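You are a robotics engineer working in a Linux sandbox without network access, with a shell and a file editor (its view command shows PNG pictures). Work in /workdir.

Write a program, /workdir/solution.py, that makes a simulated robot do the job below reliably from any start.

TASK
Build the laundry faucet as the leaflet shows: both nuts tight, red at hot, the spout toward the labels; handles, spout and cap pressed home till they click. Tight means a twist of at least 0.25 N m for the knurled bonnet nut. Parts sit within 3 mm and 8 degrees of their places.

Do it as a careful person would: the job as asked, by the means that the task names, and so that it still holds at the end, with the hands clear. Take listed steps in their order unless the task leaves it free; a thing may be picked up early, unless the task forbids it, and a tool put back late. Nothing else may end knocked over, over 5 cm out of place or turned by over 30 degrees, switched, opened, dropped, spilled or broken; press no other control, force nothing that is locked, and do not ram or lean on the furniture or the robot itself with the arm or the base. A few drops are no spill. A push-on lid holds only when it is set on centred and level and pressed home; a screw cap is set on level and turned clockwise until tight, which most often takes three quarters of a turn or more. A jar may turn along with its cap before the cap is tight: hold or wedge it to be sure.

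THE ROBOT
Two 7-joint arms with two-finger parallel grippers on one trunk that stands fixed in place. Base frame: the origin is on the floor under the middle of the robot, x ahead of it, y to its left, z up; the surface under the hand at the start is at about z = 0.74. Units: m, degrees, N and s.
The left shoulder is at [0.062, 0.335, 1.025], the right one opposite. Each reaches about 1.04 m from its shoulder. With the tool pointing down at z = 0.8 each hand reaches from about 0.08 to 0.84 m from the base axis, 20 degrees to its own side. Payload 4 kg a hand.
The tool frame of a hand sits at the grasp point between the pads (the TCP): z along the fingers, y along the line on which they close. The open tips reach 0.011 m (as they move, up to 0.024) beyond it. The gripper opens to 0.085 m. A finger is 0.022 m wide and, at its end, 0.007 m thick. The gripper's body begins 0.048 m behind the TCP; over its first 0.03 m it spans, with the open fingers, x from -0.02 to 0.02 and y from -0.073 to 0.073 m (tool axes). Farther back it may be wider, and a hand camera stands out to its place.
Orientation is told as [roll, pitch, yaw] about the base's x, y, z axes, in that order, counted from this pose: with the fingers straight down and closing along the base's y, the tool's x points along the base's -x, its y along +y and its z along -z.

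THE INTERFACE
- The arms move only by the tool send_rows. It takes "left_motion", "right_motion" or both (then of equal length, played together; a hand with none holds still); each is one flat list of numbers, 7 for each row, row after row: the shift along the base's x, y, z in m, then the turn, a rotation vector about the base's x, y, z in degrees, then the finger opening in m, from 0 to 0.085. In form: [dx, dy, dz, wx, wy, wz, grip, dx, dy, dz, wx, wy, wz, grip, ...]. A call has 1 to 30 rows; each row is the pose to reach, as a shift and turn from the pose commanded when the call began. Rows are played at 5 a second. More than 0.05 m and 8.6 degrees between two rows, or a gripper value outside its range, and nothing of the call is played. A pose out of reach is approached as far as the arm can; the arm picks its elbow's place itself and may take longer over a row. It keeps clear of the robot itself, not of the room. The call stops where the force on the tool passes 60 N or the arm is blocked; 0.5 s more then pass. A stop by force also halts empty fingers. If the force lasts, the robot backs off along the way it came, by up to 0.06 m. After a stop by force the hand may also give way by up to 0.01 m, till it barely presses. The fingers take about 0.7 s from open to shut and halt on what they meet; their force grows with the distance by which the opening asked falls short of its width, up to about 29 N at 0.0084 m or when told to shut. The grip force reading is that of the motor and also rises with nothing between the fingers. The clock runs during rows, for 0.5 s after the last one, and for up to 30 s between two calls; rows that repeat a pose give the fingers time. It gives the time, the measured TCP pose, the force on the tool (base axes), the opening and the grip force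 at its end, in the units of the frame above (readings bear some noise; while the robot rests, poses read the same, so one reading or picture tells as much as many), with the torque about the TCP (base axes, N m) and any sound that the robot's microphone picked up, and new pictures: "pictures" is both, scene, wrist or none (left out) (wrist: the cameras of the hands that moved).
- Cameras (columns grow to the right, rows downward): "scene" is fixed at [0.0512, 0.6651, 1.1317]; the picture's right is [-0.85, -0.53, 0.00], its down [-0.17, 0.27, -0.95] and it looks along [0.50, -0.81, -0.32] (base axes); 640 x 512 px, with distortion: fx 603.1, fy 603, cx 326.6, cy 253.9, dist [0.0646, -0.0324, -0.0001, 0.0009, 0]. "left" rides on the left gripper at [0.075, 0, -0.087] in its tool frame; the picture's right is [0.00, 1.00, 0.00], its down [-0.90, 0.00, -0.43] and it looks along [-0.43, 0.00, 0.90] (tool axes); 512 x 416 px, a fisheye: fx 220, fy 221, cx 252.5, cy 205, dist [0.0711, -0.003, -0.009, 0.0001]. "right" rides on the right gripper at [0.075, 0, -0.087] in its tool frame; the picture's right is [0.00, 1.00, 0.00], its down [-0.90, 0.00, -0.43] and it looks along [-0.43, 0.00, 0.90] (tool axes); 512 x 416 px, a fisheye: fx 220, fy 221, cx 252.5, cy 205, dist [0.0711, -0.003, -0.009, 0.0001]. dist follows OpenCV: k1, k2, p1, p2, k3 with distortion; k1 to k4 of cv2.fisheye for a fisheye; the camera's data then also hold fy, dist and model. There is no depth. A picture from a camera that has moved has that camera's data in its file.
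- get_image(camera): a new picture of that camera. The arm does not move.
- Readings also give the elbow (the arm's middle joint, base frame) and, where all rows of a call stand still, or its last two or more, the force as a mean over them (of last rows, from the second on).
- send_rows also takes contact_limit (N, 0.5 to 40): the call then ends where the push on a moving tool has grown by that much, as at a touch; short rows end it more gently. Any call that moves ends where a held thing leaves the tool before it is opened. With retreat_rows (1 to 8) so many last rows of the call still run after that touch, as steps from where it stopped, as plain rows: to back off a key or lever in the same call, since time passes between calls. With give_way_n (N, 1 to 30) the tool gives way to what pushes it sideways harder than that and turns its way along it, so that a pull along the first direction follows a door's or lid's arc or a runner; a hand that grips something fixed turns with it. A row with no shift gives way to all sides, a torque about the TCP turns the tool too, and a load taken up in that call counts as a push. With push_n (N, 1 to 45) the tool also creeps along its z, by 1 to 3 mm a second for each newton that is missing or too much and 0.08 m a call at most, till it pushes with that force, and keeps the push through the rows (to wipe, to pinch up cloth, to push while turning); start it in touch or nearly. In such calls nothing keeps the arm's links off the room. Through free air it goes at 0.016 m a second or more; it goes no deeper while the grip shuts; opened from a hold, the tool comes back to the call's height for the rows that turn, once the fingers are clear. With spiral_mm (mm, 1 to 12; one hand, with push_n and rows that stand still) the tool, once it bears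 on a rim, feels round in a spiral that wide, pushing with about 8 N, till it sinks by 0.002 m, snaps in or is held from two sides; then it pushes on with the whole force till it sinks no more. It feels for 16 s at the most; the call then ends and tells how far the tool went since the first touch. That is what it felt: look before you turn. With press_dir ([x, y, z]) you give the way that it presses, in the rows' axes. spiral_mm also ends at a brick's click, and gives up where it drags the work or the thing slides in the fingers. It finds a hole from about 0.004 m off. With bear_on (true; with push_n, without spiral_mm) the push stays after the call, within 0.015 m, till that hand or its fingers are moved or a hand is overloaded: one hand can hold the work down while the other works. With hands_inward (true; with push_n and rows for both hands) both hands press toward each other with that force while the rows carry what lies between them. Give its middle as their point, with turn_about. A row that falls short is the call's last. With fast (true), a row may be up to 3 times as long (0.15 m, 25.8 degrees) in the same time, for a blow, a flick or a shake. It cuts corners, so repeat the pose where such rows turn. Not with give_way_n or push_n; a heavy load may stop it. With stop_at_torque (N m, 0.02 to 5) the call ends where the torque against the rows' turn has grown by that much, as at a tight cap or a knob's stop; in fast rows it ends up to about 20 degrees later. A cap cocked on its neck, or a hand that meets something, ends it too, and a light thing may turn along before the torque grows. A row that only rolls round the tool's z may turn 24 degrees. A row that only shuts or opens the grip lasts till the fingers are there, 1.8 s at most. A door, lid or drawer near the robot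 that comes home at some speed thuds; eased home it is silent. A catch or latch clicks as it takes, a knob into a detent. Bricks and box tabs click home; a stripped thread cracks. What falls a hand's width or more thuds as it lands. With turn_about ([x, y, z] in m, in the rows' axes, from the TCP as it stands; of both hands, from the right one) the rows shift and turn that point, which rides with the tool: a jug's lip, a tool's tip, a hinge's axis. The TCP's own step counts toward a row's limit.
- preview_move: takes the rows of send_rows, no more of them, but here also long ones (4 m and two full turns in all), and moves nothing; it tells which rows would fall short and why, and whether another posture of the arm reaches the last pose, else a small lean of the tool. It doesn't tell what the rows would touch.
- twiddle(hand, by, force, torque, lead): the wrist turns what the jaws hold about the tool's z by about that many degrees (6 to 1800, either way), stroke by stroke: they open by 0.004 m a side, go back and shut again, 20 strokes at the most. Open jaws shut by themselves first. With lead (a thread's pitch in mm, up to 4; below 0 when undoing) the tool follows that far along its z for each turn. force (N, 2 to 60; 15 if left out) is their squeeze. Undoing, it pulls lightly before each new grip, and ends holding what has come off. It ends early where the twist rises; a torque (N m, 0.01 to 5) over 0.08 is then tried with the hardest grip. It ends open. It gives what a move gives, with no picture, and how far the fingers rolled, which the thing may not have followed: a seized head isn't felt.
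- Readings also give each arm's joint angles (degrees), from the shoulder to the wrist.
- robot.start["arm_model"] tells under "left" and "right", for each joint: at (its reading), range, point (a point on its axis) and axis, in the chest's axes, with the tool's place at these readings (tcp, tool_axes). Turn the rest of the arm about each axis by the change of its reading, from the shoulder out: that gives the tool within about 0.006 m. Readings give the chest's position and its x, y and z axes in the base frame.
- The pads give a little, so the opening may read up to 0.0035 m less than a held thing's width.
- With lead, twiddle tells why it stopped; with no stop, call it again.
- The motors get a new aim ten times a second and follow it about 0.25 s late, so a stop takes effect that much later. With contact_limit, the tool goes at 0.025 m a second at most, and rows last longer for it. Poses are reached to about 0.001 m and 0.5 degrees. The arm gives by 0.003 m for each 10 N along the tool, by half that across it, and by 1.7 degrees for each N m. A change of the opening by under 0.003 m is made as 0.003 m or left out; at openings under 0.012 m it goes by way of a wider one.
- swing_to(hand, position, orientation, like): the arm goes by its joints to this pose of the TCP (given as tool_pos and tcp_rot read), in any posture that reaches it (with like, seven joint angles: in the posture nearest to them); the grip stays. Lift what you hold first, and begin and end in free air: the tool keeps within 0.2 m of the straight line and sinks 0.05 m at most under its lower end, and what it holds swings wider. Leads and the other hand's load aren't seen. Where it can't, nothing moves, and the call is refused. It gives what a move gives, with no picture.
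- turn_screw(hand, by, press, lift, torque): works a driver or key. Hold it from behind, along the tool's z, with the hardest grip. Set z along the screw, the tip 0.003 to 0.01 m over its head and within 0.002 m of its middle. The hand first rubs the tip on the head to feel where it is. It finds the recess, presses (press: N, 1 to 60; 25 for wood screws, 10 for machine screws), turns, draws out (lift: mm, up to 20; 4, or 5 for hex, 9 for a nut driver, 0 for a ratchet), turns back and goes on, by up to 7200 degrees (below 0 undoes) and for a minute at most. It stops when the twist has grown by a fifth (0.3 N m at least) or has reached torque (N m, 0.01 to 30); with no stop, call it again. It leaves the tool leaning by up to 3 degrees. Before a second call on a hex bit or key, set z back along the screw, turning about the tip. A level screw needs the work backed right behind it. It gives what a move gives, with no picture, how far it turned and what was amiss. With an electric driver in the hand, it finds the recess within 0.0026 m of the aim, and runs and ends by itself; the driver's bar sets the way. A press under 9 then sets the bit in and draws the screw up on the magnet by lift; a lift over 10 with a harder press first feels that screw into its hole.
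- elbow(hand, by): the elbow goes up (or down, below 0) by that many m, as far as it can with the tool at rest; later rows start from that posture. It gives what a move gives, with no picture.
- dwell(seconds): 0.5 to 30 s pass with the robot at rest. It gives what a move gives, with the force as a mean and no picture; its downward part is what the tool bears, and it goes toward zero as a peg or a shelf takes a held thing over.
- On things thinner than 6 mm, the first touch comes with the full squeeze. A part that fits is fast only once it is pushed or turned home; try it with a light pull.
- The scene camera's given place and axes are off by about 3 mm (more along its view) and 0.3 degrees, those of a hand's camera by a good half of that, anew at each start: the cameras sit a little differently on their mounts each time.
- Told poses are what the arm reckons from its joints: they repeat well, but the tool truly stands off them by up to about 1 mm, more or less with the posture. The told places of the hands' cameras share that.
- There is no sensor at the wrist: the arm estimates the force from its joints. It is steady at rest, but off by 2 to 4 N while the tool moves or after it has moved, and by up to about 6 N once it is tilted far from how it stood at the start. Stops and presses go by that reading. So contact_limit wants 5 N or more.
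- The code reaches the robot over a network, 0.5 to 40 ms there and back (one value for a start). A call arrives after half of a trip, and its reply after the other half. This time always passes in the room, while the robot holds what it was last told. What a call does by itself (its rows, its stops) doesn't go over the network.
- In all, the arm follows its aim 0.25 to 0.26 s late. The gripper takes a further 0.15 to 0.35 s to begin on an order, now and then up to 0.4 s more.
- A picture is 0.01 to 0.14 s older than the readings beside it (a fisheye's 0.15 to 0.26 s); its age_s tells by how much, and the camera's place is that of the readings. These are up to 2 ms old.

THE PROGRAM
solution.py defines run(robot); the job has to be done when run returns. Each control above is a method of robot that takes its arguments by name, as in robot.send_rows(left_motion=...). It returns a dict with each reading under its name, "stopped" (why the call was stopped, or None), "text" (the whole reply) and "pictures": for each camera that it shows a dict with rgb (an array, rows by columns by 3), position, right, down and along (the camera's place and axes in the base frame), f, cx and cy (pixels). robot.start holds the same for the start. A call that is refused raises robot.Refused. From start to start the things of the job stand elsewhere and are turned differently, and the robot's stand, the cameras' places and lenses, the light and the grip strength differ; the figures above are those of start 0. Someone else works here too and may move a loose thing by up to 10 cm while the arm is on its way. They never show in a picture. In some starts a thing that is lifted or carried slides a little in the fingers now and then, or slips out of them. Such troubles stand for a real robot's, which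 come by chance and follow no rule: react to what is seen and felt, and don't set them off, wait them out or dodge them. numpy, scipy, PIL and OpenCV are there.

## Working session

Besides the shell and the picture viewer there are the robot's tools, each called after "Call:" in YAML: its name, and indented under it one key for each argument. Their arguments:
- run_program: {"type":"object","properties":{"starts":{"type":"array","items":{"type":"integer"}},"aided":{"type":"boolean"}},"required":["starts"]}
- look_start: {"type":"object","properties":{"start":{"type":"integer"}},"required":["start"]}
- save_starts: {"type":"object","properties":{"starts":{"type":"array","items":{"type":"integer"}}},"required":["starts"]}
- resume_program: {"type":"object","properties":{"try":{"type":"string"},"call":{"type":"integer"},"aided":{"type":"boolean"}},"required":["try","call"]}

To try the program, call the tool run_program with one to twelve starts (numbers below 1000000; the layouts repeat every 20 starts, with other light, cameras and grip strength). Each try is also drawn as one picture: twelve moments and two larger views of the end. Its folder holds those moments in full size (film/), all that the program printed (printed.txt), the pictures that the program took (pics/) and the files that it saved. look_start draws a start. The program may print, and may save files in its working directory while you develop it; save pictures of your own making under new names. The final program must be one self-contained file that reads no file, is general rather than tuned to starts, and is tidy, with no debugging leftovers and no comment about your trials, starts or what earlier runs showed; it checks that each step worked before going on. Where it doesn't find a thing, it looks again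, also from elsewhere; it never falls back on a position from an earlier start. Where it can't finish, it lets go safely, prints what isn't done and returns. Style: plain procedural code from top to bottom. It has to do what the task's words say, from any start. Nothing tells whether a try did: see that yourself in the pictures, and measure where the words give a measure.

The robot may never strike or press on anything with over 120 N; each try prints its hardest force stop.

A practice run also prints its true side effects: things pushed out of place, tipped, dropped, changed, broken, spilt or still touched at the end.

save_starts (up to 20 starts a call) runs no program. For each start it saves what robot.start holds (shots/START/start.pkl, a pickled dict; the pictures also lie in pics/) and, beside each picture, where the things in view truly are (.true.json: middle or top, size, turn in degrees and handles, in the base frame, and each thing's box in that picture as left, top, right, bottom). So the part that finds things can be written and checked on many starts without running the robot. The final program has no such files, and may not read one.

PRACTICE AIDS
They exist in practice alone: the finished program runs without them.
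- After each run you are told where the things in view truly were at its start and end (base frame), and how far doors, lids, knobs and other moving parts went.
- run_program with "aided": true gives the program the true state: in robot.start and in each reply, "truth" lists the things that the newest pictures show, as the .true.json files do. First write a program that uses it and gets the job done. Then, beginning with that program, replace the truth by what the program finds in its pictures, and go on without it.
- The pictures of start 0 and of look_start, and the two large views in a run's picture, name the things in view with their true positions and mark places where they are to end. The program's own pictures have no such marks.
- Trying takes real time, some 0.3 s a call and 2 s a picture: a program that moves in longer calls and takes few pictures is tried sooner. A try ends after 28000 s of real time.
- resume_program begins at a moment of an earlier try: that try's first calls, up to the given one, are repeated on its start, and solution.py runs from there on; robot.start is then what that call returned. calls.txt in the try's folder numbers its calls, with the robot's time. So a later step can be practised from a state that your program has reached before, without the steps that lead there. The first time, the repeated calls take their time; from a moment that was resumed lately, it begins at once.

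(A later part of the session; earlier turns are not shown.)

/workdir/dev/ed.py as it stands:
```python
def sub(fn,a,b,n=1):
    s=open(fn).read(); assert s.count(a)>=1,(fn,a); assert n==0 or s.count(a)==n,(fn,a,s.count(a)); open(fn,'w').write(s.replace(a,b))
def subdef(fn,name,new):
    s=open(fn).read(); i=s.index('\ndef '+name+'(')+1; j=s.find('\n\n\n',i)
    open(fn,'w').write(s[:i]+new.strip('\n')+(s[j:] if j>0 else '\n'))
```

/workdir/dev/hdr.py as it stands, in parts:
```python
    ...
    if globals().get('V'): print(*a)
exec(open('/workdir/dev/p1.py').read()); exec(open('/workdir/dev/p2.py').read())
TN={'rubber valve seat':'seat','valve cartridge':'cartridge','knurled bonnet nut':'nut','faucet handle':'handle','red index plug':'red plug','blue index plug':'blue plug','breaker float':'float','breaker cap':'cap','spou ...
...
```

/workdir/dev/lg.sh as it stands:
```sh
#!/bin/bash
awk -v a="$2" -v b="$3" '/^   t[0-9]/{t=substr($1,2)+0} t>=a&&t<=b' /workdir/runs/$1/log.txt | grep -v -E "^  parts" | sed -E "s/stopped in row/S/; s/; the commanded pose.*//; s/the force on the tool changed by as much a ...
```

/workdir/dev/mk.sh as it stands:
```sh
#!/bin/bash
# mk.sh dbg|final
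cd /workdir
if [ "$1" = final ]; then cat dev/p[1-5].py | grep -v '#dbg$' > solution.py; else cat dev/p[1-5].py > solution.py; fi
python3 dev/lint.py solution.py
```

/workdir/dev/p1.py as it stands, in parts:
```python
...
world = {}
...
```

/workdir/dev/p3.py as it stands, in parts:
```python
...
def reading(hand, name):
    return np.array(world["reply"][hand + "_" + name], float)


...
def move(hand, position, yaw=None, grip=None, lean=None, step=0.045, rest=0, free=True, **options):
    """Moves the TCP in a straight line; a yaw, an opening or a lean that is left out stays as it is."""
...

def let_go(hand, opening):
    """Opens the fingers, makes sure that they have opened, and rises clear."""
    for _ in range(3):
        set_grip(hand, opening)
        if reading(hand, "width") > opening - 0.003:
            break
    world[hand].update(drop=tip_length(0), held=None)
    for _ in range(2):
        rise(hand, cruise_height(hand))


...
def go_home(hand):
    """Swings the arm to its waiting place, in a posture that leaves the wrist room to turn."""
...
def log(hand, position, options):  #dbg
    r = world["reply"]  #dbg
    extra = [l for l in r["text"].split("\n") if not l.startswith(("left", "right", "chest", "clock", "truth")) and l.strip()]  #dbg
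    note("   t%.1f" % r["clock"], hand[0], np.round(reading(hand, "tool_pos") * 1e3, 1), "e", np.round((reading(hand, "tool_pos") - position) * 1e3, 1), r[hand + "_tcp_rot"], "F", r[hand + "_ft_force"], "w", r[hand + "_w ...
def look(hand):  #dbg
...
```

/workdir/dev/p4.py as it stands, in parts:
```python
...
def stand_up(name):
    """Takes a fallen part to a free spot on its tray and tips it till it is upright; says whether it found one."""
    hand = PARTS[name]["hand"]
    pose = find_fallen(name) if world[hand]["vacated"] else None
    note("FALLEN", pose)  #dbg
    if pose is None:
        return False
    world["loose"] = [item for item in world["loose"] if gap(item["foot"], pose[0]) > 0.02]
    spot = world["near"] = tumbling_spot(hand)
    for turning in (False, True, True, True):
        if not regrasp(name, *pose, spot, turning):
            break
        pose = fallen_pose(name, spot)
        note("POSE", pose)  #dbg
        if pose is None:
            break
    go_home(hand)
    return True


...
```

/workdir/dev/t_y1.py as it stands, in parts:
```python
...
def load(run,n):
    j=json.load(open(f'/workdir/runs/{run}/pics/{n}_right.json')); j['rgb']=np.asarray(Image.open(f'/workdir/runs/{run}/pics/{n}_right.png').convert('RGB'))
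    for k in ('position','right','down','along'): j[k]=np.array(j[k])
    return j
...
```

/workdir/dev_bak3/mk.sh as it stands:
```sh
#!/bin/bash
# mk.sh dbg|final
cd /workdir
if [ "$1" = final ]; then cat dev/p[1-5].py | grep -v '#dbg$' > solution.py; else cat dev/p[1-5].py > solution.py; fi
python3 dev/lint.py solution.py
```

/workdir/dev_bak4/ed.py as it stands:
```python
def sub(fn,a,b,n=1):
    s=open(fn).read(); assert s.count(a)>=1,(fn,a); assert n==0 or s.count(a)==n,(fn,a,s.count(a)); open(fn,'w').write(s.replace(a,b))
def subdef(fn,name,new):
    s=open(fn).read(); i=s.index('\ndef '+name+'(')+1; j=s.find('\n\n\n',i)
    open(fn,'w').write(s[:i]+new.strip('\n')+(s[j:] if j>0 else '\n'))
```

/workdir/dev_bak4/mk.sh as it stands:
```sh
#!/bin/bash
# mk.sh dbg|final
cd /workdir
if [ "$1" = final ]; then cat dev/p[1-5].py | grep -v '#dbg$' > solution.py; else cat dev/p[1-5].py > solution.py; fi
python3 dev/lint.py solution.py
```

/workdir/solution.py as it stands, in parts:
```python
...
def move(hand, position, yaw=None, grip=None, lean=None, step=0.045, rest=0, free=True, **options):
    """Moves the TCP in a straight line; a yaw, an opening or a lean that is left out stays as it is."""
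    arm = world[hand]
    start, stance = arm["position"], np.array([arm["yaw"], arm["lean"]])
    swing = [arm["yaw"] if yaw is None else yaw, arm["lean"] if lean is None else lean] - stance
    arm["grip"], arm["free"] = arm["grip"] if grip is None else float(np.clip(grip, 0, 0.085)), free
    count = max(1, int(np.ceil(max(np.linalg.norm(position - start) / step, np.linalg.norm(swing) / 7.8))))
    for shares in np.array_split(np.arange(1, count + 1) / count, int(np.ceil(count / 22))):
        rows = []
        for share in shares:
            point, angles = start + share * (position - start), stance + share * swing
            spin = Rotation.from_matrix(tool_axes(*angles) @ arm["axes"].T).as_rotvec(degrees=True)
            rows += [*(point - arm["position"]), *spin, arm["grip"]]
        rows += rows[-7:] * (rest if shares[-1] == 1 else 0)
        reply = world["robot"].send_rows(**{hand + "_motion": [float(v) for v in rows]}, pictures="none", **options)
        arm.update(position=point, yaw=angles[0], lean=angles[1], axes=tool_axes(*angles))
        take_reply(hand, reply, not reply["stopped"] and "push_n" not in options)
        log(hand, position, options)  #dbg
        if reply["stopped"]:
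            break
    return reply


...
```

```bash
cd /workdir; python3 - <<'E'
exec(open('dev/ed.py').read())
sub('dev/p2.py','''arm["grip"], arm["free"] = arm["grip"] if grip is None else float(np.clip(grip, 0, 0.085)), free''','''arm["grip"], arm["free"] = float(np.clip(arm["grip"] if grip is None else grip, 0, 0.085)), free''')
E
dev/mk.sh dbg; grep -n 'np.clip(arm\["grip"\]' solution.py
```

```text
unused top: []
1304 lines; long: []Traceback (most recent call last):
  File "<stdin>", line 2, in <module>
  File "<string>", line 2, in sub
AssertionError: ('dev/p2.py', 'arm["grip"], arm["free"] = arm["grip"] if grip is None else float(np.clip(grip, 0, 0.085)), free')
```

```bash
cd /workdir; cat dev/ed.py; grep -n 'arm\["grip"\], arm\["free"\]' dev/p*.py
```

```text
def sub(fn,a,b,n=1):
    s=open(fn).read(); assert s.count(a)>=1,(fn,a); assert n==0 or s.count(a)==n,(fn,a,s.count(a)); open(fn,'w').write(s.replace(a,b))
def subdef(fn,name,new):
    s=open(fn).read(); i=s.index('\ndef '+name+'(')+1; j=s.find('\n\n\n',i)
    open(fn,'w').write(s[:i]+new.strip('\n')+(s[j:] if j>0 else '\n'))
dev/p3.py:51:    arm["grip"], arm["free"] = arm["grip"] if grip is None else float(np.clip(grip, 0, 0.085)), free
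```

```bash
cd /workdir; python3 - <<'E'
exec(open('dev/ed.py').read())
sub('dev/p3.py','''arm["grip"], arm["free"] = arm["grip"] if grip is None else float(np.clip(grip, 0, 0.085)), free''','''arm["grip"], arm["free"] = float(np.clip(arm["grip"] if grip is None else grip, 0, 0.085)), free''')
E
dev/mk.sh dbg; grep -n 'np.clip(arm\["grip"\]' solution.py
```

```text
unused top: []
1304 lines; long: []
500:    arm["grip"], arm["free"] = float(np.clip(arm["grip"] if grip is None else grip, 0, 0.085)), free
```

Call:
resume_program:
  try: "034_start1021"
  call: 211
  aided: true

```text
start 1021: the program ran to its end; ended at 737 s after 161 calls; force stops 0; side effects: none; picture: runs/040_start1021/film.png
truly, at the start (base frame, m): faucet body middle [0.424, -0.089, 0.776], turned 1.0 degrees; rubber valve seat middle [0.357, 0.219, 0.748], turned -91.0 degrees; valve cartridge middle [0.422, 0.218, 0.764], turned -91.0 degrees; red index plug middle [0.358, -0.311, 0.752], turned -101.0 degrees; rubber valve seat middle [0.355, 0.134, 0.748], turned -91.0 degrees; valve cartridge middle [0.42, 0.133, 0.764], turned -91.0 degrees; blue index plug middle [0.347, -0.37, 0.752], turned -101.0 degrees; spout collar middle [0.558, -0.359, 0.753], turned -101.0 degrees; breaker float middle [0.489, -0.346, 0.755], turned -101.0 degrees; knurled bonnet nut middle [0.49, 0.216, 0.752], turned -91.0 degrees; faucet handle middle [0.565, 0.215, 0.758], turned -91.0 degrees; knurled bonnet nut middle [0.488, 0.131, 0.752], turned -91.0 degrees; faucet handle middle [0.563, 0.13, 0.758], turned -91.0 degrees; swing spout middle [0.463, -0.473, 0.786], turned -101.0 degrees; breaker cap middle [0.417, -0.347, 0.76], turned -101.0 degrees; teal spout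 tray middle [0.448, -0.399, 0.757], turned -101.0 degrees
truly, at the end (base frame, m): faucet body middle [0.424, -0.088, 0.776], turned 0.0 degrees; valve cartridge middle [0.374, -0.088, 0.821], turned -1.0 degrees; red index plug middle [0.358, -0.311, 0.752], turned -101.0 degrees; valve cartridge middle [0.476, -0.087, 0.821], turned -1.0 degrees; blue index plug middle [0.347, -0.37, 0.752], turned -101.0 degrees; spout collar middle [0.556, -0.359, 0.761], turned -90.0 degrees; breaker float middle [0.489, -0.346, 0.755], turned -101.0 degrees; knurled bonnet nut middle [0.475, -0.087, 0.812], turned -20.0 degrees; faucet handle middle [0.565, 0.215, 0.758], turned -91.0 degrees; knurled bonnet nut middle [0.374, -0.088, 0.812], turned -21.0 degrees; faucet handle middle [0.563, 0.13, 0.758], turned -91.0 degrees; swing spout middle [0.463, -0.473, 0.786], turned -101.0 degrees; breaker cap middle [0.417, -0.347, 0.76], turned -101.0 degrees; teal spout tray middle [0.448, -0.399, 0.757], turned -101.0 degrees; teal valve tray middle [0.461, 0.182, 0.746], turned -91.0 degrees; blue tape gun middle [0.461, 0.594, 0.769], turned 10.0 degrees
   set collar [([0.558, -0.389, 0.761], 90)]
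 stand_up True
   after [([0.556, -0.359, 0.761], 90)]
 found None
Not done: collar (middle), handle (hot), handle (cold), red plug (hot), blue plug (cold), spout (middle), float (middle), cap (middle)
```

```bash
cd /workdir; n=$(grep -n HOOK runs/040_start1021/log.txt | head -1 | cut -d: -f1); sed -n "$n,\$p" runs/040_start1021/log.txt | grep -v -E "^  parts" | grep -A80 "fallen survey" | sed -E "s/stopped in row/S/; s/; the commanded pose.*//; s/the force on the tool changed by as much as was asked/TOUCH/; s/\([a-z]+ hand\): //; s/'contact_limit'/CL/; s/  +/ /g" | cut -c1-200 | head -70
```

```text
 shot 26 collar fallen survey
 t628.9 r [ 408.1 -346.9 989. ] e [-156.8 118.3 102. ] [0.1, 0.1, -108.8] F [-0.8, -0.5, -2.0] w 0.0548 0.1 
 shot 27 collar fallen
 ring [ 0.5654 -0.3872 0.7615] 17.2 0.23 False
 block [ 0.5636 -0.3902 0.744 ] 45 [21.9 31.8]
FALLEN (array([ 0.56357639, -0.39015618, 0.7614 ]), -135.0, True)
 t630.7 r [ 562.3 -389. 886.3] e [-1.3 1.2 -0.7] [0.2, 0.0, -135.0] F [0.1, -0.4, -1.3] w 0.08 0.1 
 t631.4 r [ 562.2 -388.8 886.3] e [-1.4 1.4 62.9] [0.3, 0.1, -135.0] F [0.0, -0.6, -1.2] w 0.08 0.0 
 t634.7 r [ 562.5 -389.2 830.7] e [ 0.3 -0.4 52.3] [-0.1, -0.1, -135.0] F [0.6, 1.1, -0.5] w 0.08 0.1 {CL: 8} 
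 t637.9 r [ 562.5 -388.8 779.1] e [0.3 0. 0.7] [-0.1, -0.2, -135.0] F [0.8, -0.3, -0.4] w 0.08 0.1 {CL: 8} 
 t639.2 r [ 562.4 -389.1 779. ] e [ 0.2 -0.3 0.6] [0.0, -0.2, -135.0] F [1.2, -0.4, -0.3] w 0.0336 31.7 
 t640.1 r [ 562.7 -388.9 823.5] e [ 0.5 -0.1 0.1] [-0.1, -0.2, -135.0] F [1.2, -0.4, -2.0] w 0.0336 31.7 
 t642.1 r [ 558.2 -358.2 824. ] e [-0.1 0.5 0.6] [0.0, 0.0, -180.0] F [0.9, 0.6, -0.6] w 0.0336 31.9 
 t646.1 r [ 558.2 -358.3 779. ] e [-0. 0.2 6.6] [-0.1, 0.0, -179.9] F [-0.9, -1.1, 1.9] w 0.0336 31.7 {CL: 6.0} S 18 TOUCH
 t647.7 r [ 558.2 -358.4 779. ] e [-0. 0.1 0. ] [-0.1, 0.0, -179.9] F [-0.8, -1.4, 1.7] w 0.08 0.1 
 t649.1 r [ 558.2 -358.6 887.1] e [-0. -0.1 0.1] [-0.1, 0.0, -179.9] F [-0.7, -0.7, -3.6] w 0.08 0.1 
 t649.9 r [ 558.2 -358.6 886.7] e [-0. -0.1 -0.3] [-0.1, 0.0, -179.9] F [-0.7, -0.7, -3.5] w 0.08 0.1 
 t652.1 r [ 557.8 -395.5 886.5] e [-0.5 38.2 -0.5] [0.2, 0.1, -135.3] F [1.4, -1.3, 1.3] w 0.08 0.1 
 shot 28 collar fallen
 ring [ 0.5586 -0.3603 0.7615] 17.1 0.37 False
 block [ 0.5571 -0.3576 0.744 ] 0 [28. 30.]
POSE None
 t653.3 r [ 556.1 -394.2 926.6] e [ -1.7 1.3 -20.4] [0.3, 0.0, -135.3] F [-1.3, -1.4, -2.5] w 0.08 0.2 
 t663.7 r [ 400.1 -340.4 1030.4] e [0. 0. 0.] [0.1, 0.1, -90.2] F [1.3, 0.6, -1.6] w 0.08 0.0 home 
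 t665.7 r [ 558.1 -433.5 949.6] e [-0.2 0.2 -0.4] [-0.1, -0.3, -89.7] F [0.3, 1.2, -3.6] w 0.08 0.1 
 shot 29 collar fallen
 t666.8 r [ 558.7 -433.3 990.3] e [0.4 0.4 0.3] [0.1, 0.1, -90.1] F [1.2, 1.4, -0.9] w 0.08 0.1 
 shot 30 collar survey
 t669.3 r [ 424.6 -462.4 990.3] e [-0.4 -0.4 0.3] [0.1, 0.1, -90.1] F [1.1, 0.0, -0.9] w 0.08 0.0 
 shot 31 collar survey
 t672.2 r [ 424.7 -241.8 989.3] e [-0.3 0.2 -0.7] [0.1, 0.1, -90.1] F [0.1, -2.0, -1.4] w 0.08 0.1 
 shot 32 collar survey
 t675.4 r [ 525. -495.5 989.8] e [ 0. -0.5 -0.2] [0.1, 0.1, -90.1] F [1.8, 1.4, -1.9] w 0.08 0.0 
 shot 33 collar survey
 t678.3 r [ 324.9 -494.6 989.8] e [-0.1 0.4 -0.2] [-0.1, 0.2, -90.1] F [0.7, 1.7, -1.0] w 0.08 0.0 
 shot 34 collar survey
 t681.1 r [ 300. -311.8 990.5] e [0. 0.2 0.5] [-0.1, 0.1, -90.1] F [0.9, -1.9, 0.1] w 0.08 0.1 
 shot 35 collar survey
 t684.1 r [ 545. -361.8 989.9] e [ 0. 0.2 -0.1] [-0.1, 0.2, -90.1] F [1.4, 0.4, -1.9] w 0.08 0.1 
 shot 36 collar survey
 t687.5 r [ 325.5 -111.7 990.3] e [0.5 0.3 0.3] [-0.1, 0.1, -90.1] F [1.7, -1.9, -1.7] w 0.08 0.1 
 shot 37 collar survey
 t689.8 r [425.2 -22.7 989.4] e [ 0.2 -0.7 -0.6] [-0.1, 0.1, -90.1] F [0.4, 0.5, -2.4] w 0.08 0.2 
 shot 38 collar survey
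 t693.8 r [ 484.6 -372. 990.2] e [ 0.2 -0.3 0.2] [-0.3, 0.0, -170.0] F [0.3, 1.9, -1.1] w 0.08 0.1 
 shot 39 collar survey
 t696.5 r [ 351.1 -399.8 989.8] e [-0. 0.2 -0.2] [0.1, 0.0, -169.9] F [2.2, 0.9, -1.7] w 0.08 0.1 
 shot 40 collar survey
 t699.4 r [ 351.1 -179.4 990. ] e [-0. 0.6 0. ] [0.1, 0.0, -169.9] F [1.2, -0.1, -1.7] w 0.08 0.0 
 shot 41 collar survey
 t702.7 r [ 451.3 -433. 990.1] e [0.2 0. 0.1] [0.1, 0.0, -170.0] F [-0.1, -0.1, -1.3] w 0.08 0.1 
 shot 42 collar survey
 t704.8 r [ 451.9 -511.4 886.7] e [ 0.1 -0.4 -0.3] [0.0, -0.1, -169.9] F [0.4, -0.5, -1.5] w 0.0552 0.1 
 t706.2 r [ 451.5 -510.6 860.2] e [-0.3 0.4 0.2] [0.1, 0.0, -169.9] F [0.7, -0.5, -2.3] w 0.0552 0.0 
 shot 43 collar close
 measure collar [ 0.525 -0.4882 0.761 ] d [-0.7 9.8] dr 0.01 share 0.39 True
 t707.3 r [ 451.9 -510.7 887.3] e [0.1 0.2 0.3] [0.2, 0.1, -169.9] F [-0.5, -0.3, -1.1] w 0.0552 0.0 
 t708.0 r [ 453.4 -495.2 886.9] e [-0.6 0.2 -0.1] [0.2, 0.0, -170.0] F [0.8, 0.9, -1.4] w 0.0552 0.2 
 t709.3 r [ 454.3 -495.4 859.8] e [ 0.3 -0. -0.2] [0.1, 0.0, -169.9] F [2.2, -1.3, -2.0] w 0.0552 0.1 
 shot 44 collar close
 measure collar [ 0.5265 -0.4843 0.761 ] d [-1.4 -1.9] dr -0.01 share 0.4 False
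 t710.4 r [ 454. -495.3 887.6] e [-0. 0.1 0.6] [0.2, 0.0, -169.9] F [1.8, -0.6, -2.7] w 0.0552 0.1 
 t712.5 r [ 251.3 -433. 989.4] e [ 0.2 0. -0.6] [-0.3, 0.1, -169.9] F [-0.2, -0.5, 0.4] w 0.0552 0.1 
 shot 45 collar survey
 t715.5 r [ 225.5 -249.8 989.6] e [-0.6 0.2 -0.4] [-0.2, 0.1, -169.9] F [-0.4, -2.6, -2.2] w 0.0552 0.1 
 shot 46 collar survey
 t718.4 r [ 332.5 -489.7 886.5] e [-0.5 -0.4 -0.5] [-0.4, 0.0, -169.9] F [0.1, -1.1, -1.4] w 0.0552 0.1 
 t719.8 r [ 333.6 -489.1 859.8] e [ 0.6 0.2 -0.2] [-0.3, 0.0, -169.9] F [-2.1, -0.8, -1.5] w 0.0552 0.1 
 shot 47 collar close
 measure collar [ 0.4089 -0.4712 0.761 ] d [2. 5.] dr -0.17 share 0.36 False
```

```bash
cd /workdir; grep -n -A28 "shot 26 " runs/040_start1021/log.txt | cut -c1-400; awk '$2>=626 && $2<=654' runs/040_start1021/calls.txt | cut -c1-200
```

```text
118:   shot 26 collar fallen survey
119-   t628.9 r [ 408.1 -346.9  989. ] e [-156.8  118.3  102. ] [0.1, 0.1, -108.8] F [-0.8, -0.5, -2.0] w 0.0548 0.1  
120-   shot 27 collar fallen
121-  ring [ 0.5654 -0.3872  0.7615] 17.2 0.23 False
122-  block [ 0.5636 -0.3902  0.744 ] 45 [21.9 31.8]
123-FALLEN (array([ 0.56357639, -0.39015618,  0.7614    ]), -135.0, True)
124-   t630.7 r [ 562.3 -389.   886.3] e [-1.3  1.2 -0.7] [0.2, 0.0, -135.0] F [0.1, -0.4, -1.3] w 0.08 0.1  
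125-   t631.4 r [ 562.2 -388.8  886.3] e [-1.4  1.4 62.9] [0.3, 0.1, -135.0] F [0.0, -0.6, -1.2] w 0.08 0.0  
126-   t634.7 r [ 562.5 -389.2  830.7] e [ 0.3 -0.4 52.3] [-0.1, -0.1, -135.0] F [0.6, 1.1, -0.5] w 0.08 0.1 {'contact_limit': 8} 
127-   t637.9 r [ 562.5 -388.8  779.1] e [0.3 0.  0.7] [-0.1, -0.2, -135.0] F [0.8, -0.3, -0.4] w 0.08 0.1 {'contact_limit': 8} 
128-   t639.2 r [ 562.4 -389.1  779. ] e [ 0.2 -0.3  0.6] [0.0, -0.2, -135.0] F [1.2, -0.4, -0.3] w 0.0336 31.7  
129-   t640.1 r [ 562.7 -388.9  823.5] e [ 0.5 -0.1  0.1] [-0.1, -0.2, -135.0] F [1.2, -0.4, -2.0] w 0.0336 31.7  
130-   t642.1 r [ 558.2 -358.2  824. ] e [-0.1  0.5  0.6] [0.0, 0.0, -180.0] F [0.9, 0.6, -0.6] w 0.0336 31.9  
131-   t646.1 r [ 558.2 -358.3  779. ] e [-0.   0.2  6.6] [-0.1, 0.0, -179.9] F [-0.9, -1.1, 1.9] w 0.0336 31.7 {'contact_limit': 6.0} stopped in row 18 (right hand): the force on the tool changed by as much as was asked; the commanded pose now lies on the row's line, as far along as the tool got
132-   t647.7 r [ 558.2 -358.4  779. ] e [-0.   0.1  0. ] [-0.1, 0.0, -179.9] F [-0.8, -1.4, 1.7] w 0.08 0.1  
133-   t649.1 r [ 558.2 -358.6  887.1] e [-0.  -0.1  0.1] [-0.1, 0.0, -179.9] F [-0.7, -0.7, -3.6] w 0.08 0.1  
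134-   t649.9 r [ 558.2 -358.6  886.7] e [-0.  -0.1 -0.3] [-0.1, 0.0, -179.9] F [-0.7, -0.7, -3.5] w 0.08 0.1  
135-   t652.1 r [ 557.8 -395.5  886.5] e [-0.5 38.2 -0.5] [0.2, 0.1, -135.3] F [1.4, -1.3, 1.3] w 0.08 0.1  
136-   shot 28 collar fallen
137-  ring [ 0.5586 -0.3603  0.7615] 17.1 0.37 False
138-  block [ 0.5571 -0.3576  0.744 ] 0 [28. 30.]
139-POSE None
140-   t653.3 r [ 556.1 -394.2  926.6] e [ -1.7   1.3 -20.4] [0.3, 0.0, -135.3] F [-1.3, -1.4, -2.5] w 0.08 0.2  
141-   t663.7 r [ 400.1 -340.4 1030.4] e [0. 0. 0.] [0.1, 0.1, -90.2] F [1.3, 0.6, -1.6] w 0.08 0.0 home 
142-   t665.7 r [ 558.1 -433.5  949.6] e [-0.2  0.2 -0.4] [-0.1, -0.3, -89.7] F [0.3, 1.2, -3.6] w 0.08 0.1  
143-   shot 29 collar fallen
144-   t666.8 r [ 558.7 -433.3  990.3] e [0.4 0.4 0.3] [0.1, 0.1, -90.1] F [1.2, 1.4, -0.9] w 0.08 0.1  
145-   shot 30 collar survey
146-  parts [('red plug', [0.358, -0.309, 0.744], 1.1), ('blue plug', [0.347, -0.368, 0.744], 0.97), ('spout', [0.523, -0.483, 0.744], 0.77), ('float', [0.489, -0.345, 0.744], 1.1), ('cap', [0.417, -0.346, 0.744], 0.74), ('cap', [0.514, -0.512, 0.744], 0.74)]
302 628.0 s send_rows
303 628.0 s get_image
304 628.9 s send_rows
305 628.9 s get_image
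306 630.7 s send_rows
307 631.4 s send_rows
308 634.7 s send_rows
309 637.9 s send_rows
310 639.2 s send_rows
311 640.1 s send_rows
312 642.1 s send_rows
313 646.1 s send_rows
314 647.7 s send_rows
315 649.1 s send_rows
316 649.9 s send_rows
317 652.1 s send_rows
318 652.1 s get_image
319 653.3 s send_rows
```

```bash
cd /workdir; cat > dev/short.py <<'E'
import sys,glob,re,numpy as np
for pat in sys.argv[1:]:
  for d in sorted(glob.glob('/workdir/runs/'+pat+'*')):
    try: L=open(d+'/log.txt').read().split('\n')
    except: continue
    rows=[]
    for l in L:
        m=re.match(r'   t([\d.]+) (.) \[([^]]*)\] e \[([^]]*)\] (\[[^]]*\])(.*)',l)
        if m: rows.append((float(m[1]),m[2],np.array(m[3].split(),float),np.array(m[4].split(),float),m[5],m[6]))
    for a,b in zip(rows,rows[1:]+[None]):
        if np.linalg.norm(a[3])>4 and 'stopped' not in a[5] and 'push_n' not in a[5]:
            same=b is not None and b[1]==a[1] and np.linalg.norm((a[2]-a[3])-(b[2]-b[3]))<0.3
            if not same: print(d.split('/')[-1],a[0],a[1],a[2],a[3],a[4],a[5][-60:].strip())
E
python3 dev/short.py 032 034 037 038 040 | cut -c1-200 | head -60; sed -n 100,118p runs/040_start1021/log.txt | cut -c1-160
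```

```text
032_start512 52.6 l [578.7  52.4 819.9] [8.1 4.8 0.2] [0.0, 1.0, 177.5] F [12.9, 2.1, 1.9] w 0.026 34.0
032_start512 54.2 l [571.   49.7 819.8] [8.4 7.4 0.1] [-0.3, 0.9, 177.6] F [13.2, 6.6, -0.6] w 0.026 34.0
032_start512 747.5 r [576.7  51.9 887.2] [ 1.3 -0.5 17.9] [-0.1, 0.6, 179.7] , -4.4, 22.7] w 0.024 33.5 {'contact_limit': 28} heard: snap
032_start801 573.7 l [374.5 -89.  852. ] [ 1.1 -0.6 11.3] [0.2, 0.1, -179.0] , 7.9, 19.3] w 0.0381 24.5 {'contact_limit': 24} heard: snap
032_start801 604.6 l [477.3 -87.8 853.8] [ 2.  -0.5 12.2] [0.3, 0.3, -178.9] , 3.5, 19.1] w 0.0381 24.8 {'contact_limit': 24} heard: snap
032_start823 574.0 l [ 548.6 -132.5  854.2] [-1.2 -1.2 13.6] [-0.3, 0.5, 82.2] 6, 1.8, 18.6] w 0.038 28.0 {'contact_limit': 24} heard: snap
032_start823 602.8 l [562.4 -32.4 853.1] [-0.4 -0.9 12.5] [-0.3, 0.0, 82.3] 9, 3.1, 20.4] w 0.038 27.9 {'contact_limit': 24} heard: snap
032_start951 184.4 l [609.9 -54.  844.5] [ 0.3 -3.  -6.1] [0.3, 0.2, 162.5] F [-0.9, 1.1, 0.7] w 0.0395 0.1
032_start951 185.5 l [610.2 -53.7 881.9] [ 0.6 -2.7 -5.1] [0.3, 0.3, 162.5] F [-1.2, 0.5, 0.7] w 0.0395 0.0
032_start951 779.2 r [559.  -34.2 886.2] [ 2.   1.7 14.8] [-0.2, 0.5, 165.8] -0.7, 17.5] w 0.0235 28.9 {'contact_limit': 28} heard: snap
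032_start951 857.4 r [560.1 -34.3 890.5] [1.2 0.5 9.2] [-0.1, 0.2, 162.6] -1.3, 12.9] w 0.0305 29.1 {'contact_limit': 18} heard: snap
032_start973 55.4 l [587.7 -51.3 819.9] [ 3.8 -3.5  0.2] [-0.6, 0.4, 86.5] F [8.2, -9.2, 1.1] w 0.026 27.0
032_start973 56.7 l [584.2 -48.1 819.9] [ 3.8 -3.6  0.2] [-0.7, 0.4, 86.5] F [8.3, -7.9, 0.0] w 0.026 26.4
032_start973 572.5 r [582.7 -50.1 815.1] [-2.3 -0.7 -4.8] [-0.2, -0.5, -95.5] F [-0.7, 0.6, -0.4] w 0.0552 0.1
032_start973 573.6 r [582.5 -50.3 882.4] [-2.5 -0.9 -4.6] [-0.2, -0.4, -95.5] F [-0.4, 0.5, -1.5] w 0.0552 0.1
032_start973 604.3 l [ 583.  -100.1  856.1] [ 0.7 -0.9 15.7] [-0.2, 0.4, 88.2] , 2.1, 23.7] w 0.0381 26.6 {'contact_limit': 24} heard: snap
032_start973 632.2 l [5.860e+02 7.000e-01 8.534e+02] [-0.4 -0.9 12.4] [-0.2, 0.3, 88.2] , 2.3, 20.0] w 0.0381 27.0 {'contact_limit': 24} heard: snap
032_start996 55.6 l [603.  -36.4 820.2] [ 4.2 -3.1  0.5] [-0.5, 0.5, 83.1] F [10.0, -4.5, 2.1] w 0.026 37.8
032_start996 57.0 l [599.7 -34.  820.3] [ 4.5 -3.8  0.6] [-0.6, 0.6, 83.1] F [10.5, -5.3, 2.0] w 0.026 37.7
034_start1012 52.7 l [579.   51.3 819.9] [7.7 4.8 0.2] [0.0, 0.8, 177.7] F [11.5, 1.9, 0.7] w 0.026 41.8
034_start1012 54.2 l [572.5  48.6 820.1] [8.4 7.6 0.4] [-0.3, 0.9, 177.6] F [11.1, 5.9, 0.2] w 0.026 41.8
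034_start1013 53.8 l [587.1 -51.  819.6] [ 3.9 -2.9 -0.1] [-0.7, 0.5, 86.4] F [9.5, -6.2, 1.3] w 0.026 27.3
034_start1013 54.9 l [584.  -48.6 819.8] [ 3.6 -3.2  0.1] [-0.6, 0.4, 86.3] F [8.8, -8.0, 2.1] w 0.026 27.3
034_start1013 574.2 l [ 582.6 -100.2  856.1] [ 1.6 -1.4 14.8] [-0.5, 0.3, 88.5] 1, 2.2, 20.5] w 0.038 26.6 {'contact_limit': 24} heard: snap
034_start1013 603.5 l [585.    2.3 855.7] [-0.1 -1.6 14.3] [-0.2, 0.2, 88.4] 3, 3.5, 21.9] w 0.038 26.4 {'contact_limit': 24} heard: snap
034_start1014 576.9 l [533.9 -65.7 853.7] [ 1.  -1.8 13. ] [-0.3, 0.5, 103.5] , 1.0, 18.1] w 0.0376 30.4 {'contact_limit': 24} heard: snap
034_start1014 606.1 l [509.8  31.5 853.6] [-0.4 -1.5 13. ] [-0.2, 0.3, 103.6] , 4.4, 23.1] w 0.0376 30.7 {'contact_limit': 24} heard: snap
034_start1016 55.9 l [603.4 -36.7 820.2] [ 4.4 -3.   0.5] [-0.7, 0.6, 82.7] F [11.2, -6.0, -1.0] w 0.0259 25.2
034_start1016 57.2 l [599.2 -33.5 820.2] [ 4.3 -2.7  0.5] [-0.7, 0.5, 82.7] F [10.7, -5.4, -1.3] w 0.0259 26.3
034_start1016 596.0 l [601.3  14.9 854.4] [ 0.8 -1.5 13.8] [-0.3, 0.4, 86.9] , 0.4, 20.4] w 0.0378 26.0 {'contact_limit': 24} heard: snap
034_start1016 624.1 l [596.7 -87.1 856.1] [ 0.5 -1.1 15.1] [-0.4, 0.3, 87.1] , 4.3, 20.2] w 0.0378 25.5 {'contact_limit': 24} heard: snap
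034_start1016 862.8 r [595.9 -30.6 933.5] [-2.6  1.5 -6.8] [-0.6, 0.1, -92.9] F [1.1, 0.1, 1.1] w 0.0304 25.7
034_start1016 957.8 r [603.2 -36.1 934.6] [ 0.2 -2.1 -5.7] [-0.1, -0.6, -92.9] F [2.8, 1.7, 1.2] w 0.0307 25.4
034_start1016 1013.8 r [600.5 -32.  934.5] [-0.5 -0.4 -5.8] [-0.5, -0.1, -92.8] F [1.9, 0.6, 0.3] w 0.0304 25.5
034_start1016 1068.0 r [595.8 -36.5 933.9] [-2.9 -0.8 -6.4] [-0.6, -0.3, -93.0] F [1.0, 1.3, -1.0] w 0.0304 26.1
034_start1016 1120.3 r [602.8 -35.7 934.7] [-0.2 -2.3 -5.6] [0.0, -0.2, -93.5] F [2.3, 1.1, -0.3] w 0.0301 25.7
034_start1017 566.1 l [387.9 -48.3 851.7] [ 1.2 -0.7 10.7] [0.2, 0.3, 159.0] , 2.9, 20.7] w 0.0376 31.1 {'contact_limit': 24} heard: snap
034_start1017 594.3 l [482.5 -84.2 853.1] [ 0.9 -0.6 12.3] [0.1, 0.5, 158.9] , 4.3, 18.0] w 0.0376 30.8 {'contact_limit': 24} heard: snap
034_start1020 606.7 l [513.9 -51.2 854.2] [ 0.6 -0.3 13.2] [0.3, 0.3, -159.8] 2, 1.4, 21.8] w 0.038 30.7 {'contact_limit': 24} heard: snap
034_start1020 796.1 r [465.5 -69.  911.8] [-0.7 -0.2 -6.1] [-0.1, -0.3, -159.8] F [-2.4, -0.3, 0.2] w 0.05 0.1
034_start1020 796.9 r [465.9 -69.3 924.8] [-0.3 -0.5 -6.2] [-0.1, -0.2, -159.8] F [-1.7, -0.4, -1.2] w 0.05 0.0
034_start1021 565.5 l [375.1 -87.7 853.1] [ 0.9 -1.  12.2] [0.4, 0.4, -178.7] , 0.7, 20.2] w 0.0379 31.6 {'contact_limit': 24} heard: snap
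034_start1021 596.7 l [477.2 -86.7 852.7] [ 1.4  0.5 12. ] [0.1, 0.4, -179.1] , 7.0, 16.7] w 0.0379 31.8 {'contact_limit': 24} heard: snap
034_start1022 571.8 l [592.3 -47.9 854.1] [-0.4 -1.5 12.9] [-0.4, 0.4, 88.2] , 2.2, 18.4] w 0.0381 28.6 {'contact_limit': 24} heard: snap
034_start1022 606.4 l [593.7  55.5 854. ] [ 0.9 -0.7 13.1] [-0.3, 0.1, 88.7] -0.2, 20.1] w 0.0381 28.8 {'contact_limit': 24} heard: snap
034_start1022 773.9 r [592.3   4.2 891.5] [ 0.4  0.7 10.5] [0.2, 0.2, -91.6] -3.2, 14.8] w 0.0309 29.1 {'contact_limit': 18} heard: snap
034_start1023 574.9 l [ 546.4 -133.3  857.1] [-0.2 -1.5 16.5] [-0.4, 0.6, 82.0] 4, 3.6, 22.8] w 0.038 30.0 {'contact_limit': 24} heard: snap
038_start1022 910.8 r [ 597.6 -213.3  930. ] [-1.7 -3.8 -1. ] [-0.1, -27.9, -175.1] F [2.7, 0.8, 0.2] w 0.0804 0.0
038_start1022 936.4 r [ 596.4 -206.4  930.4] [-1.3 -5.3 -0.6] [0.2, -28.1, -174.5] F [2.1, -0.3, 0.1] w 0.0504 0.0
038_start1022 1094.1 r [ 596.9 -205.   929.5] [-0.7 -5.  -1.5] [-0.1, -27.9, -174.4] F [2.0, 0.0, 1.4] w 0.0504 0.1
038_start1022 1223.1 r [ 602.2 -206.   931.6] [-1.2 -5.   0.6] [-0.3, -27.0, -173.5] F [2.8, -1.0, 0.6] w 0.0501 0.1
040_start1021 552.2 r [ 549.3 -396.7  908.3] [ -9.   37.  -21.7] [0.0, 0.2, -134.3] F [-1.1, -1.7, -2.8] w 0.0552 0.0
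040_start1021 570.5 r [ 558.3 -395.4  890.7] [  0.   68.3 -39.3] [-0.3, 0.3, -135.7] F [0.2, 1.4, -0.1] w 0.08 0.1
040_start1021 571.3 r [ 557.1 -396.4  892. ] [ -1.2  37.3 -98. ] [-0.2, 0.1, -135.6] F [0.1, 1.8, -2.2] w 0.08 0.0
040_start1021 572.5 r [ 554.1 -396.4  892.8] [129.1  65.6 -97.2] [-0.1, 0.1, -135.1] F [1.8, 1.2, -2.1] w 0.08 0.0
040_start1021 573.9 r [ 531.6 -369.   909.1] [ 106.6 -127.   -80.9] [0.5, 0.1, -127.7] F [0.9, 0.1, -1.4] w 0.08 0.1
040_start1021 575.2 r [ 530.7 -369.5  909.9] [  5.7 125.5 -80.1] [0.4, 0.1, -127.8] F [1.4, 0.5, -1.4] w 0.08 0.1
040_start1021 576.5 r [ 520.  -373.3  912.8] [195.  121.7 -77.2] [0.5, 0.1, -126.8] F [-0.3, -0.3, -2.1] w 0.08 0.1
040_start1021 580.7 r [ 336.7 -318.9  989.5] [-208.3   43.1   -0.5] [-0.3, 0.0, -90.0] F [0.4, 0.4, -2.0] w 0.08 0.0
040_start1021 628.0 r [ 407.8 -346.7  989.4] [-17.2 115.3  -0.6] [0.1, 0.2, -108.8] F [-1.2, 0.1, -1.5] w 0.0548 0.1
   shot 21 collar survey
  parts [('collar', [0.407, -0.476, 0.744], 0.66), ('red plug', [0.359, -0.31, 0.744], 1.16), ('red plug', [0.361, -0.134, 0.775], 0.44), ('red plug', [0.384, -
   t614.2 r [ 333.  -488.9  886.8] e [-0.3  0.2 -0.2] [-0.1, -0.1, -169.9] F [-1.0, 1.5, -0.9] w 0.0548 0.0  
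   t615.5 r [ 333.5 -488.9  860. ] e [0.2 0.2 0. ] [0.0, 0.0, -169.9] F [1.9, 0.5, 0.3] w 0.0548 0.1  
   shot 22 collar close
  parts [('red plug', [0.36, -0.313, 0.744], 0.92), ('blue plug', [0.348, -0.37, 0.744], 0.93), ('float', [0.481, -0.36, 0.744], 0.79), ('cap', [0.419, -0.348, 
  measure collar [ 0.4058 -0.4676  0.761 ] d [-1.4  8.5] dr -0.63 share 0.3 True
   t616.6 r [ 333.2 -488.9  887.3] e [-0.1  0.2  0.3] [0.1, 0.0, -169.9] F [-0.4, -1.1, -1.4] w 0.0548 0.0  
   t618.8 r [ 471.2 -299.6  990. ] e [0.1 0.4 0. ] [0.0, -0.1, -169.9] F [-1.1, 0.2, -1.0] w 0.0548 0.2  
   shot 23 collar survey
  parts [('red plug', [0.362, -0.309, 0.744], 1.12), ('blue plug', [0.35, -0.368, 0.744], 0.96), ('blue plug', [0.494, -0.136, 0.775], 0.43), ('spout', [0.525, 
   t622.2 r [251.  -49.7 990.2] e [-0.1  0.3  0.2] [0.0, 0.0, -169.9] F [0.8, 1.2, -2.9] w 0.0548 0.1  
   shot 24 collar survey
  parts [('red plug', [0.358, -0.309, 0.744], 1.1), ('red plug', [0.362, -0.131, 0.775], 0.42), ('red plug', [0.384, -0.13, 0.775], 0.44), ('blue plug', [0.478,
   t624.6 r [351.1  39.6 989.5] e [-0.  -0.4 -0.5] [0.0, -0.1, -169.9] F [2.6, 1.3, -2.9] w 0.0548 0.0  
   shot 25 collar survey
  parts []
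   t628.0 r [ 407.8 -346.7  989.4] e [-17.2 115.3  -0.6] [0.1, 0.2, -108.8] F [-1.2, 0.1, -1.5] w 0.0548 0.1  
   shot 26 collar fallen survey
```

```bash
cd /workdir; cp dev/p5.py /tmp/p5_040.py; python3 - <<'E'
L=open('/workdir/dev/p5.py').read().split('\n')
i=[k for k,l in enumerate(L) if 'CASES=' in l][0]
hook='''    print(reading("right","joint angles"), reading("right","elbow"), reading("right","tcp_rot"))
    world["right"].update(yaw=-180.0)
    r=move("right", np.array([0.558,-0.4337,0.887]), -90.0, rest=2)
    print({k:v for k,v in r.items() if k not in ("pictures","truth")})
    print([(j["range"]) for j in world["robot"].start["arm_model"]["right"]["joints"]] if "arm_model" in world["robot"].start else "")
'''
open('/workdir/dev/p5.py','w').write('\n'.join(L[:i])+'\n'+''.join(l+'  #dbg\n' for l in hook.split('\n') if l.strip()))
E
python3 - <<'E'
import pickle,glob
s=pickle.load(open(sorted(glob.glob('/workdir/shots/*/start.pkl'))[0],'rb'))
m=s['arm_model']['right']; print(m if not isinstance(m,dict) else {k:(v if k!='joints' else [j['range'] for j in v]) for k,v in m.items()})
E
sed -i '/arm_model/d' dev/p5.py; dev/mk.sh dbg
```

```text
{'at': [-40.05, 25.29, -86.75, 86.21, 25.31, 91.9, 134.57], 'range': [[-175.0, 175.0], [-126.0, 126.0], [-175.0, 175.0], [2.0, 145.0], [-175.0, 175.0], [-117.0, 117.0], [-175.0, 175.0]], 'point': [[0.06, -0.33, -0.1284], [0.0565, -0.3341, 0.0], [0.1212, -0.3968, 0.1902], [0.1858, -0.4507, 0.3832], [0.328, -0.2984, 0.3933], [0.4022, -0.2229, 0.3971], [0.4024, -0.2226, 0.2296]], 'axis': [[0.0, 0.0, 1.0], [0.6434, 0.7655, 0.0], [-0.327, 0.2748, -0.9042], [-0.6545, 0.6243, 0.4265], [-0.7018, -0.7115, -0.0357], [-0.7119, 0.7023, -0.0008], [-0.0023, -0.0012, 1.0]], 'slides': [False, False, False, False, False, False, False], 'tcp':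 [0.4028, -0.2224, 0.0876], 'tool_axes': [[-1.0, 0.0006, -0.0023], [0.0006, 1.0, 0.0012], [0.0023, 0.0012, -1.0]]}
unused top: []
1280 lines; long: []
```

Call:
resume_program:
  try: "040_start1021"
  call: 316

```text
start 1021: the program ran to its end; ended at 664 s after 3 calls; force stops 0; side effects: none; picture: runs/041_start1021/film.png
truly, at the start (base frame, m): faucet body middle [0.424, -0.089, 0.776], turned 1.0 degrees; rubber valve seat middle [0.357, 0.219, 0.748], turned -91.0 degrees; valve cartridge middle [0.422, 0.218, 0.764], turned -91.0 degrees; red index plug middle [0.358, -0.311, 0.752], turned -101.0 degrees; rubber valve seat middle [0.355, 0.134, 0.748], turned -91.0 degrees; valve cartridge middle [0.42, 0.133, 0.764], turned -91.0 degrees; blue index plug middle [0.347, -0.37, 0.752], turned -101.0 degrees; spout collar middle [0.558, -0.359, 0.753], turned -101.0 degrees; breaker float middle [0.489, -0.346, 0.755], turned -101.0 degrees; knurled bonnet nut middle [0.49, 0.216, 0.752], turned -91.0 degrees; faucet handle middle [0.565, 0.215, 0.758], turned -91.0 degrees; knurled bonnet nut middle [0.488, 0.131, 0.752], turned -91.0 degrees; faucet handle middle [0.563, 0.13, 0.758], turned -91.0 degrees; swing spout middle [0.463, -0.473, 0.786], turned -101.0 degrees; breaker cap middle [0.417, -0.347, 0.76], turned -101.0 degrees; teal spout tray middle [0.448, -0.399, 0.757], turned -101.0 degrees
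truly, at the end (base frame, m): faucet body middle [0.424, -0.088, 0.776], turned 0.0 degrees; valve cartridge middle [0.374, -0.088, 0.821], turned -1.0 degrees; red index plug middle [0.358, -0.311, 0.752], turned -101.0 degrees; valve cartridge middle [0.476, -0.087, 0.821], turned -1.0 degrees; blue index plug middle [0.347, -0.37, 0.752], turned -101.0 degrees; spout collar middle [0.556, -0.359, 0.761], turned -90.0 degrees; breaker float middle [0.489, -0.346, 0.755], turned -101.0 degrees; knurled bonnet nut middle [0.475, -0.087, 0.812], turned -20.0 degrees; faucet handle middle [0.565, 0.215, 0.758], turned -91.0 degrees; knurled bonnet nut middle [0.374, -0.088, 0.812], turned -21.0 degrees; faucet handle middle [0.563, 0.13, 0.758], turned -91.0 degrees; swing spout middle [0.463, -0.473, 0.786], turned -101.0 degrees; breaker cap middle [0.417, -0.347, 0.76], turned -101.0 degrees; teal spout tray middle [0.448, -0.399, 0.757], turned -101.0 degrees; teal valve tray middle [0.461, 0.182, 0.746], turned -91.0 degrees; blue tape gun middle [0.461, 0.594, 0.769], turned 10.0 degrees
[ -39.9   74.7  -98.7   88.  -105.2  -98.8  129.6] [ 0.3621 -0.5991  1.1419] [  -0.1    0.  -179.9]
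{'stopped': None, 'text': "clock: 652.1\nleft_tool_pos: [0.4003, 0.3401, 1.03]\nleft_tcp_rot: [-0.1, 0.1, 89.9]\nleft_ft_force: [1.2, 0.8, 1.2]\nleft_moment: [-0.28, 0.2, 0.13]\nleft_width: 0.0571\nleft_grasp_force: 0.0\nleft_joint angles: [-5.1, 6.0, -3.4, 103.3, 0.2, 70.6, 91.8]\nleft_elbow: [0.1029, 0.3389, 1.443]\nright_tool_pos: [0.5574, -0.396, 0.8867]\nright_tcp_rot: [0.4, 0.1, -135.2]\nright_ft_force: [1.3, -1.4, 1.2]\nright_moment: [0.22, 0.19, 0.05]\nright_width: 0.08\nright_grasp_force: 0.0\nright_joint angles: [-39.0, 87.9, -117.4, 88.0, -90.8, -117.4, 175.1]\nright_elbow: [0.378, -0.6061, 1.046]\nright hand out of reach, approached as far as the arm can: row 7 (row 7: joint 6, 7 at its end (1 is at the shoulder); short by 0.007 m and 8.0 degrees)\nright joints allow a turn about the tool's z of: [350.0, 0.0]\nchest position: [0.0001, 0.0, 1.0247]\nchest axes: [[1.0, 0.0, 0.0], [0.0, 1.0, 0.0], [0.0, 0.0, 1.0]]", 'clock': 652.1, 'left_tool_pos': [0.4003, 0.3401, 1.03], 'left_tcp_rot': [-0.1, 0.1, 89.9], 'left_ft_force': [1.2, 0.8, 1.2], 'left_moment': [-0.28, 0.2, 0.13], 'left_width': 0.0571, 'left_grasp_force': 0.0, 'left_joint angles': [-5.1, 6.0, -3.4, 103.3, 0.2, 70.6, 91.8], 'left_elbow': [0.1029, 0.3389, 1.443], 'right_tool_pos': [0.5574, -0.396, 0.8867], 'right_tcp_rot': [0.4, 0.1, -135.2], 'right_ft_force': [1.3, -1.4, 1.2], 'right_moment': [0.22, 0.19, 0.05], 'right_width': 0.08, 'right_grasp_force': 0.0, 'right_joint angles': [-39.0, 87.9, -117.4, 88.0, -90.8, -117.4, 175.1], 'right_elbow': [0.378, -0.6061, 1.046], 'right hand out of reach, approached as far as the arm can': 'row 7 (row 7: joint 6, 7 at its end (1 is at the shoulder); short by 0.007 m and 8.0 degrees)', "right joints allow a turn about the tool's z of": [350.0, 0.0], 'chest position':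 [0.0001, 0.0, 1.0247], 'chest axes': [[1.0, 0.0, 0.0], [0.0, 1.0, 0.0], [0.0, 0.0, 1.0]]}
Not done: collar (middle), handle (hot), handle (cold), red plug (hot), blue plug (cold), spout (middle), float (middle), cap (middle)
```

```bash
cd /workdir; python3 - <<'E'
exec(open('dev/ed.py').read())
sub('dev/p4.py','''    let_go(hand, opening)
    move(hand, world[hand]["position"], lean=0.0)
    return there
''','''    let_go(hand, opening)
    if turning:
        go_home(hand)
    return there
''')
sub('dev/p4.py','''        if pose is None:
            break
    go_home(hand)
    return True
''','''        if pose is None:
            break
    return True
''')
sub('dev/p3.py','''if not l.startswith(("left", "right", "chest", "clock", "truth")) and l.strip()]''','''if not l.startswith(("left_", "right_", "chest", "clock", "truth")) and l.strip()]''')
sub('dev/p3.py','''options or "", " ".join(extra)[:330])''','''options or "", " ".join(extra)[:330], "J", np.round(reading(hand, "joint angles")).astype(int).tolist(), "ELB", np.round(reading(hand, "elbow"), 2).tolist())''')
E
(echo 'CASES=[("collar",1,40,(0.0,-0.03)),("collar",1,-60,(-0.01,-0.04))]'; cat dev/h9.tpl) > dev/h9.py; python3 dev/mkres.py 034_start1021 collar middle dev/h9.py; dev/mk.sh dbg
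```

```text
034_start1021 call 211 t 502.1
unused top: []
1304 lines; long: []
```

Call:
resume_program:
  try: "034_start1021"
  call: 211
  aided: true

```text
start 1021: the program ran to its end; ended at 991 s after 305 calls; force stops 0; side effects: none; picture: runs/042_start1021/film.png
truly, at the start (base frame, m): faucet body middle [0.424, -0.089, 0.776], turned 1.0 degrees; rubber valve seat middle [0.357, 0.219, 0.748], turned -91.0 degrees; valve cartridge middle [0.422, 0.218, 0.764], turned -91.0 degrees; red index plug middle [0.358, -0.311, 0.752], turned -101.0 degrees; rubber valve seat middle [0.355, 0.134, 0.748], turned -91.0 degrees; valve cartridge middle [0.42, 0.133, 0.764], turned -91.0 degrees; blue index plug middle [0.347, -0.37, 0.752], turned -101.0 degrees; spout collar middle [0.558, -0.359, 0.753], turned -101.0 degrees; breaker float middle [0.489, -0.346, 0.755], turned -101.0 degrees; knurled bonnet nut middle [0.49, 0.216, 0.752], turned -91.0 degrees; faucet handle middle [0.565, 0.215, 0.758], turned -91.0 degrees; knurled bonnet nut middle [0.488, 0.131, 0.752], turned -91.0 degrees; faucet handle middle [0.563, 0.13, 0.758], turned -91.0 degrees; swing spout middle [0.463, -0.473, 0.786], turned -101.0 degrees; breaker cap middle [0.417, -0.347, 0.76], turned -101.0 degrees; teal spout tray middle [0.448, -0.399, 0.757], turned -101.0 degrees
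truly, at the end (base frame, m): faucet body middle [0.424, -0.088, 0.776], turned 0.0 degrees; valve cartridge middle [0.374, -0.088, 0.821], turned -1.0 degrees; red index plug middle [0.358, -0.311, 0.752], turned -101.0 degrees; valve cartridge middle [0.476, -0.087, 0.821], turned -1.0 degrees; blue index plug middle [0.347, -0.37, 0.752], turned -101.0 degrees; spout collar middle [0.424, -0.088, 0.801], turned 165.0 degrees; breaker float middle [0.489, -0.346, 0.755], turned -101.0 degrees; knurled bonnet nut middle [0.475, -0.087, 0.812], turned -20.0 degrees; faucet handle middle [0.565, 0.215, 0.758], turned -91.0 degrees; knurled bonnet nut middle [0.374, -0.088, 0.812], turned -21.0 degrees; faucet handle middle [0.563, 0.13, 0.758], turned -91.0 degrees; swing spout middle [0.463, -0.473, 0.786], turned -101.0 degrees; breaker cap middle [0.417, -0.347, 0.76], turned -101.0 degrees; teal spout tray middle [0.448, -0.399, 0.757], turned -101.0 degrees; teal valve tray middle [0.461, 0.182, 0.746], turned -91.0 degrees; blue tape gun middle [0.461, 0.594, 0.769], turned 10.0 degrees
   set collar [([0.559, -0.39, 0.761], 90)]
 stand_up True
   after [([0.546, -0.359, 0.753], 180)]
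 found [ 0.54744266 -0.35956173  0.744     ]
   set collar [([0.549, -0.4, 0.761], 90)]
 stand_up True
   after [([0.547, -0.361, 0.753], 0)]
 found [ 0.54841904 -0.36056653  0.744     ]
True
Not done: collar (middle), handle (hot), handle (cold), red plug (hot), blue plug (cold), spout (middle), float (middle), cap (middle)
```

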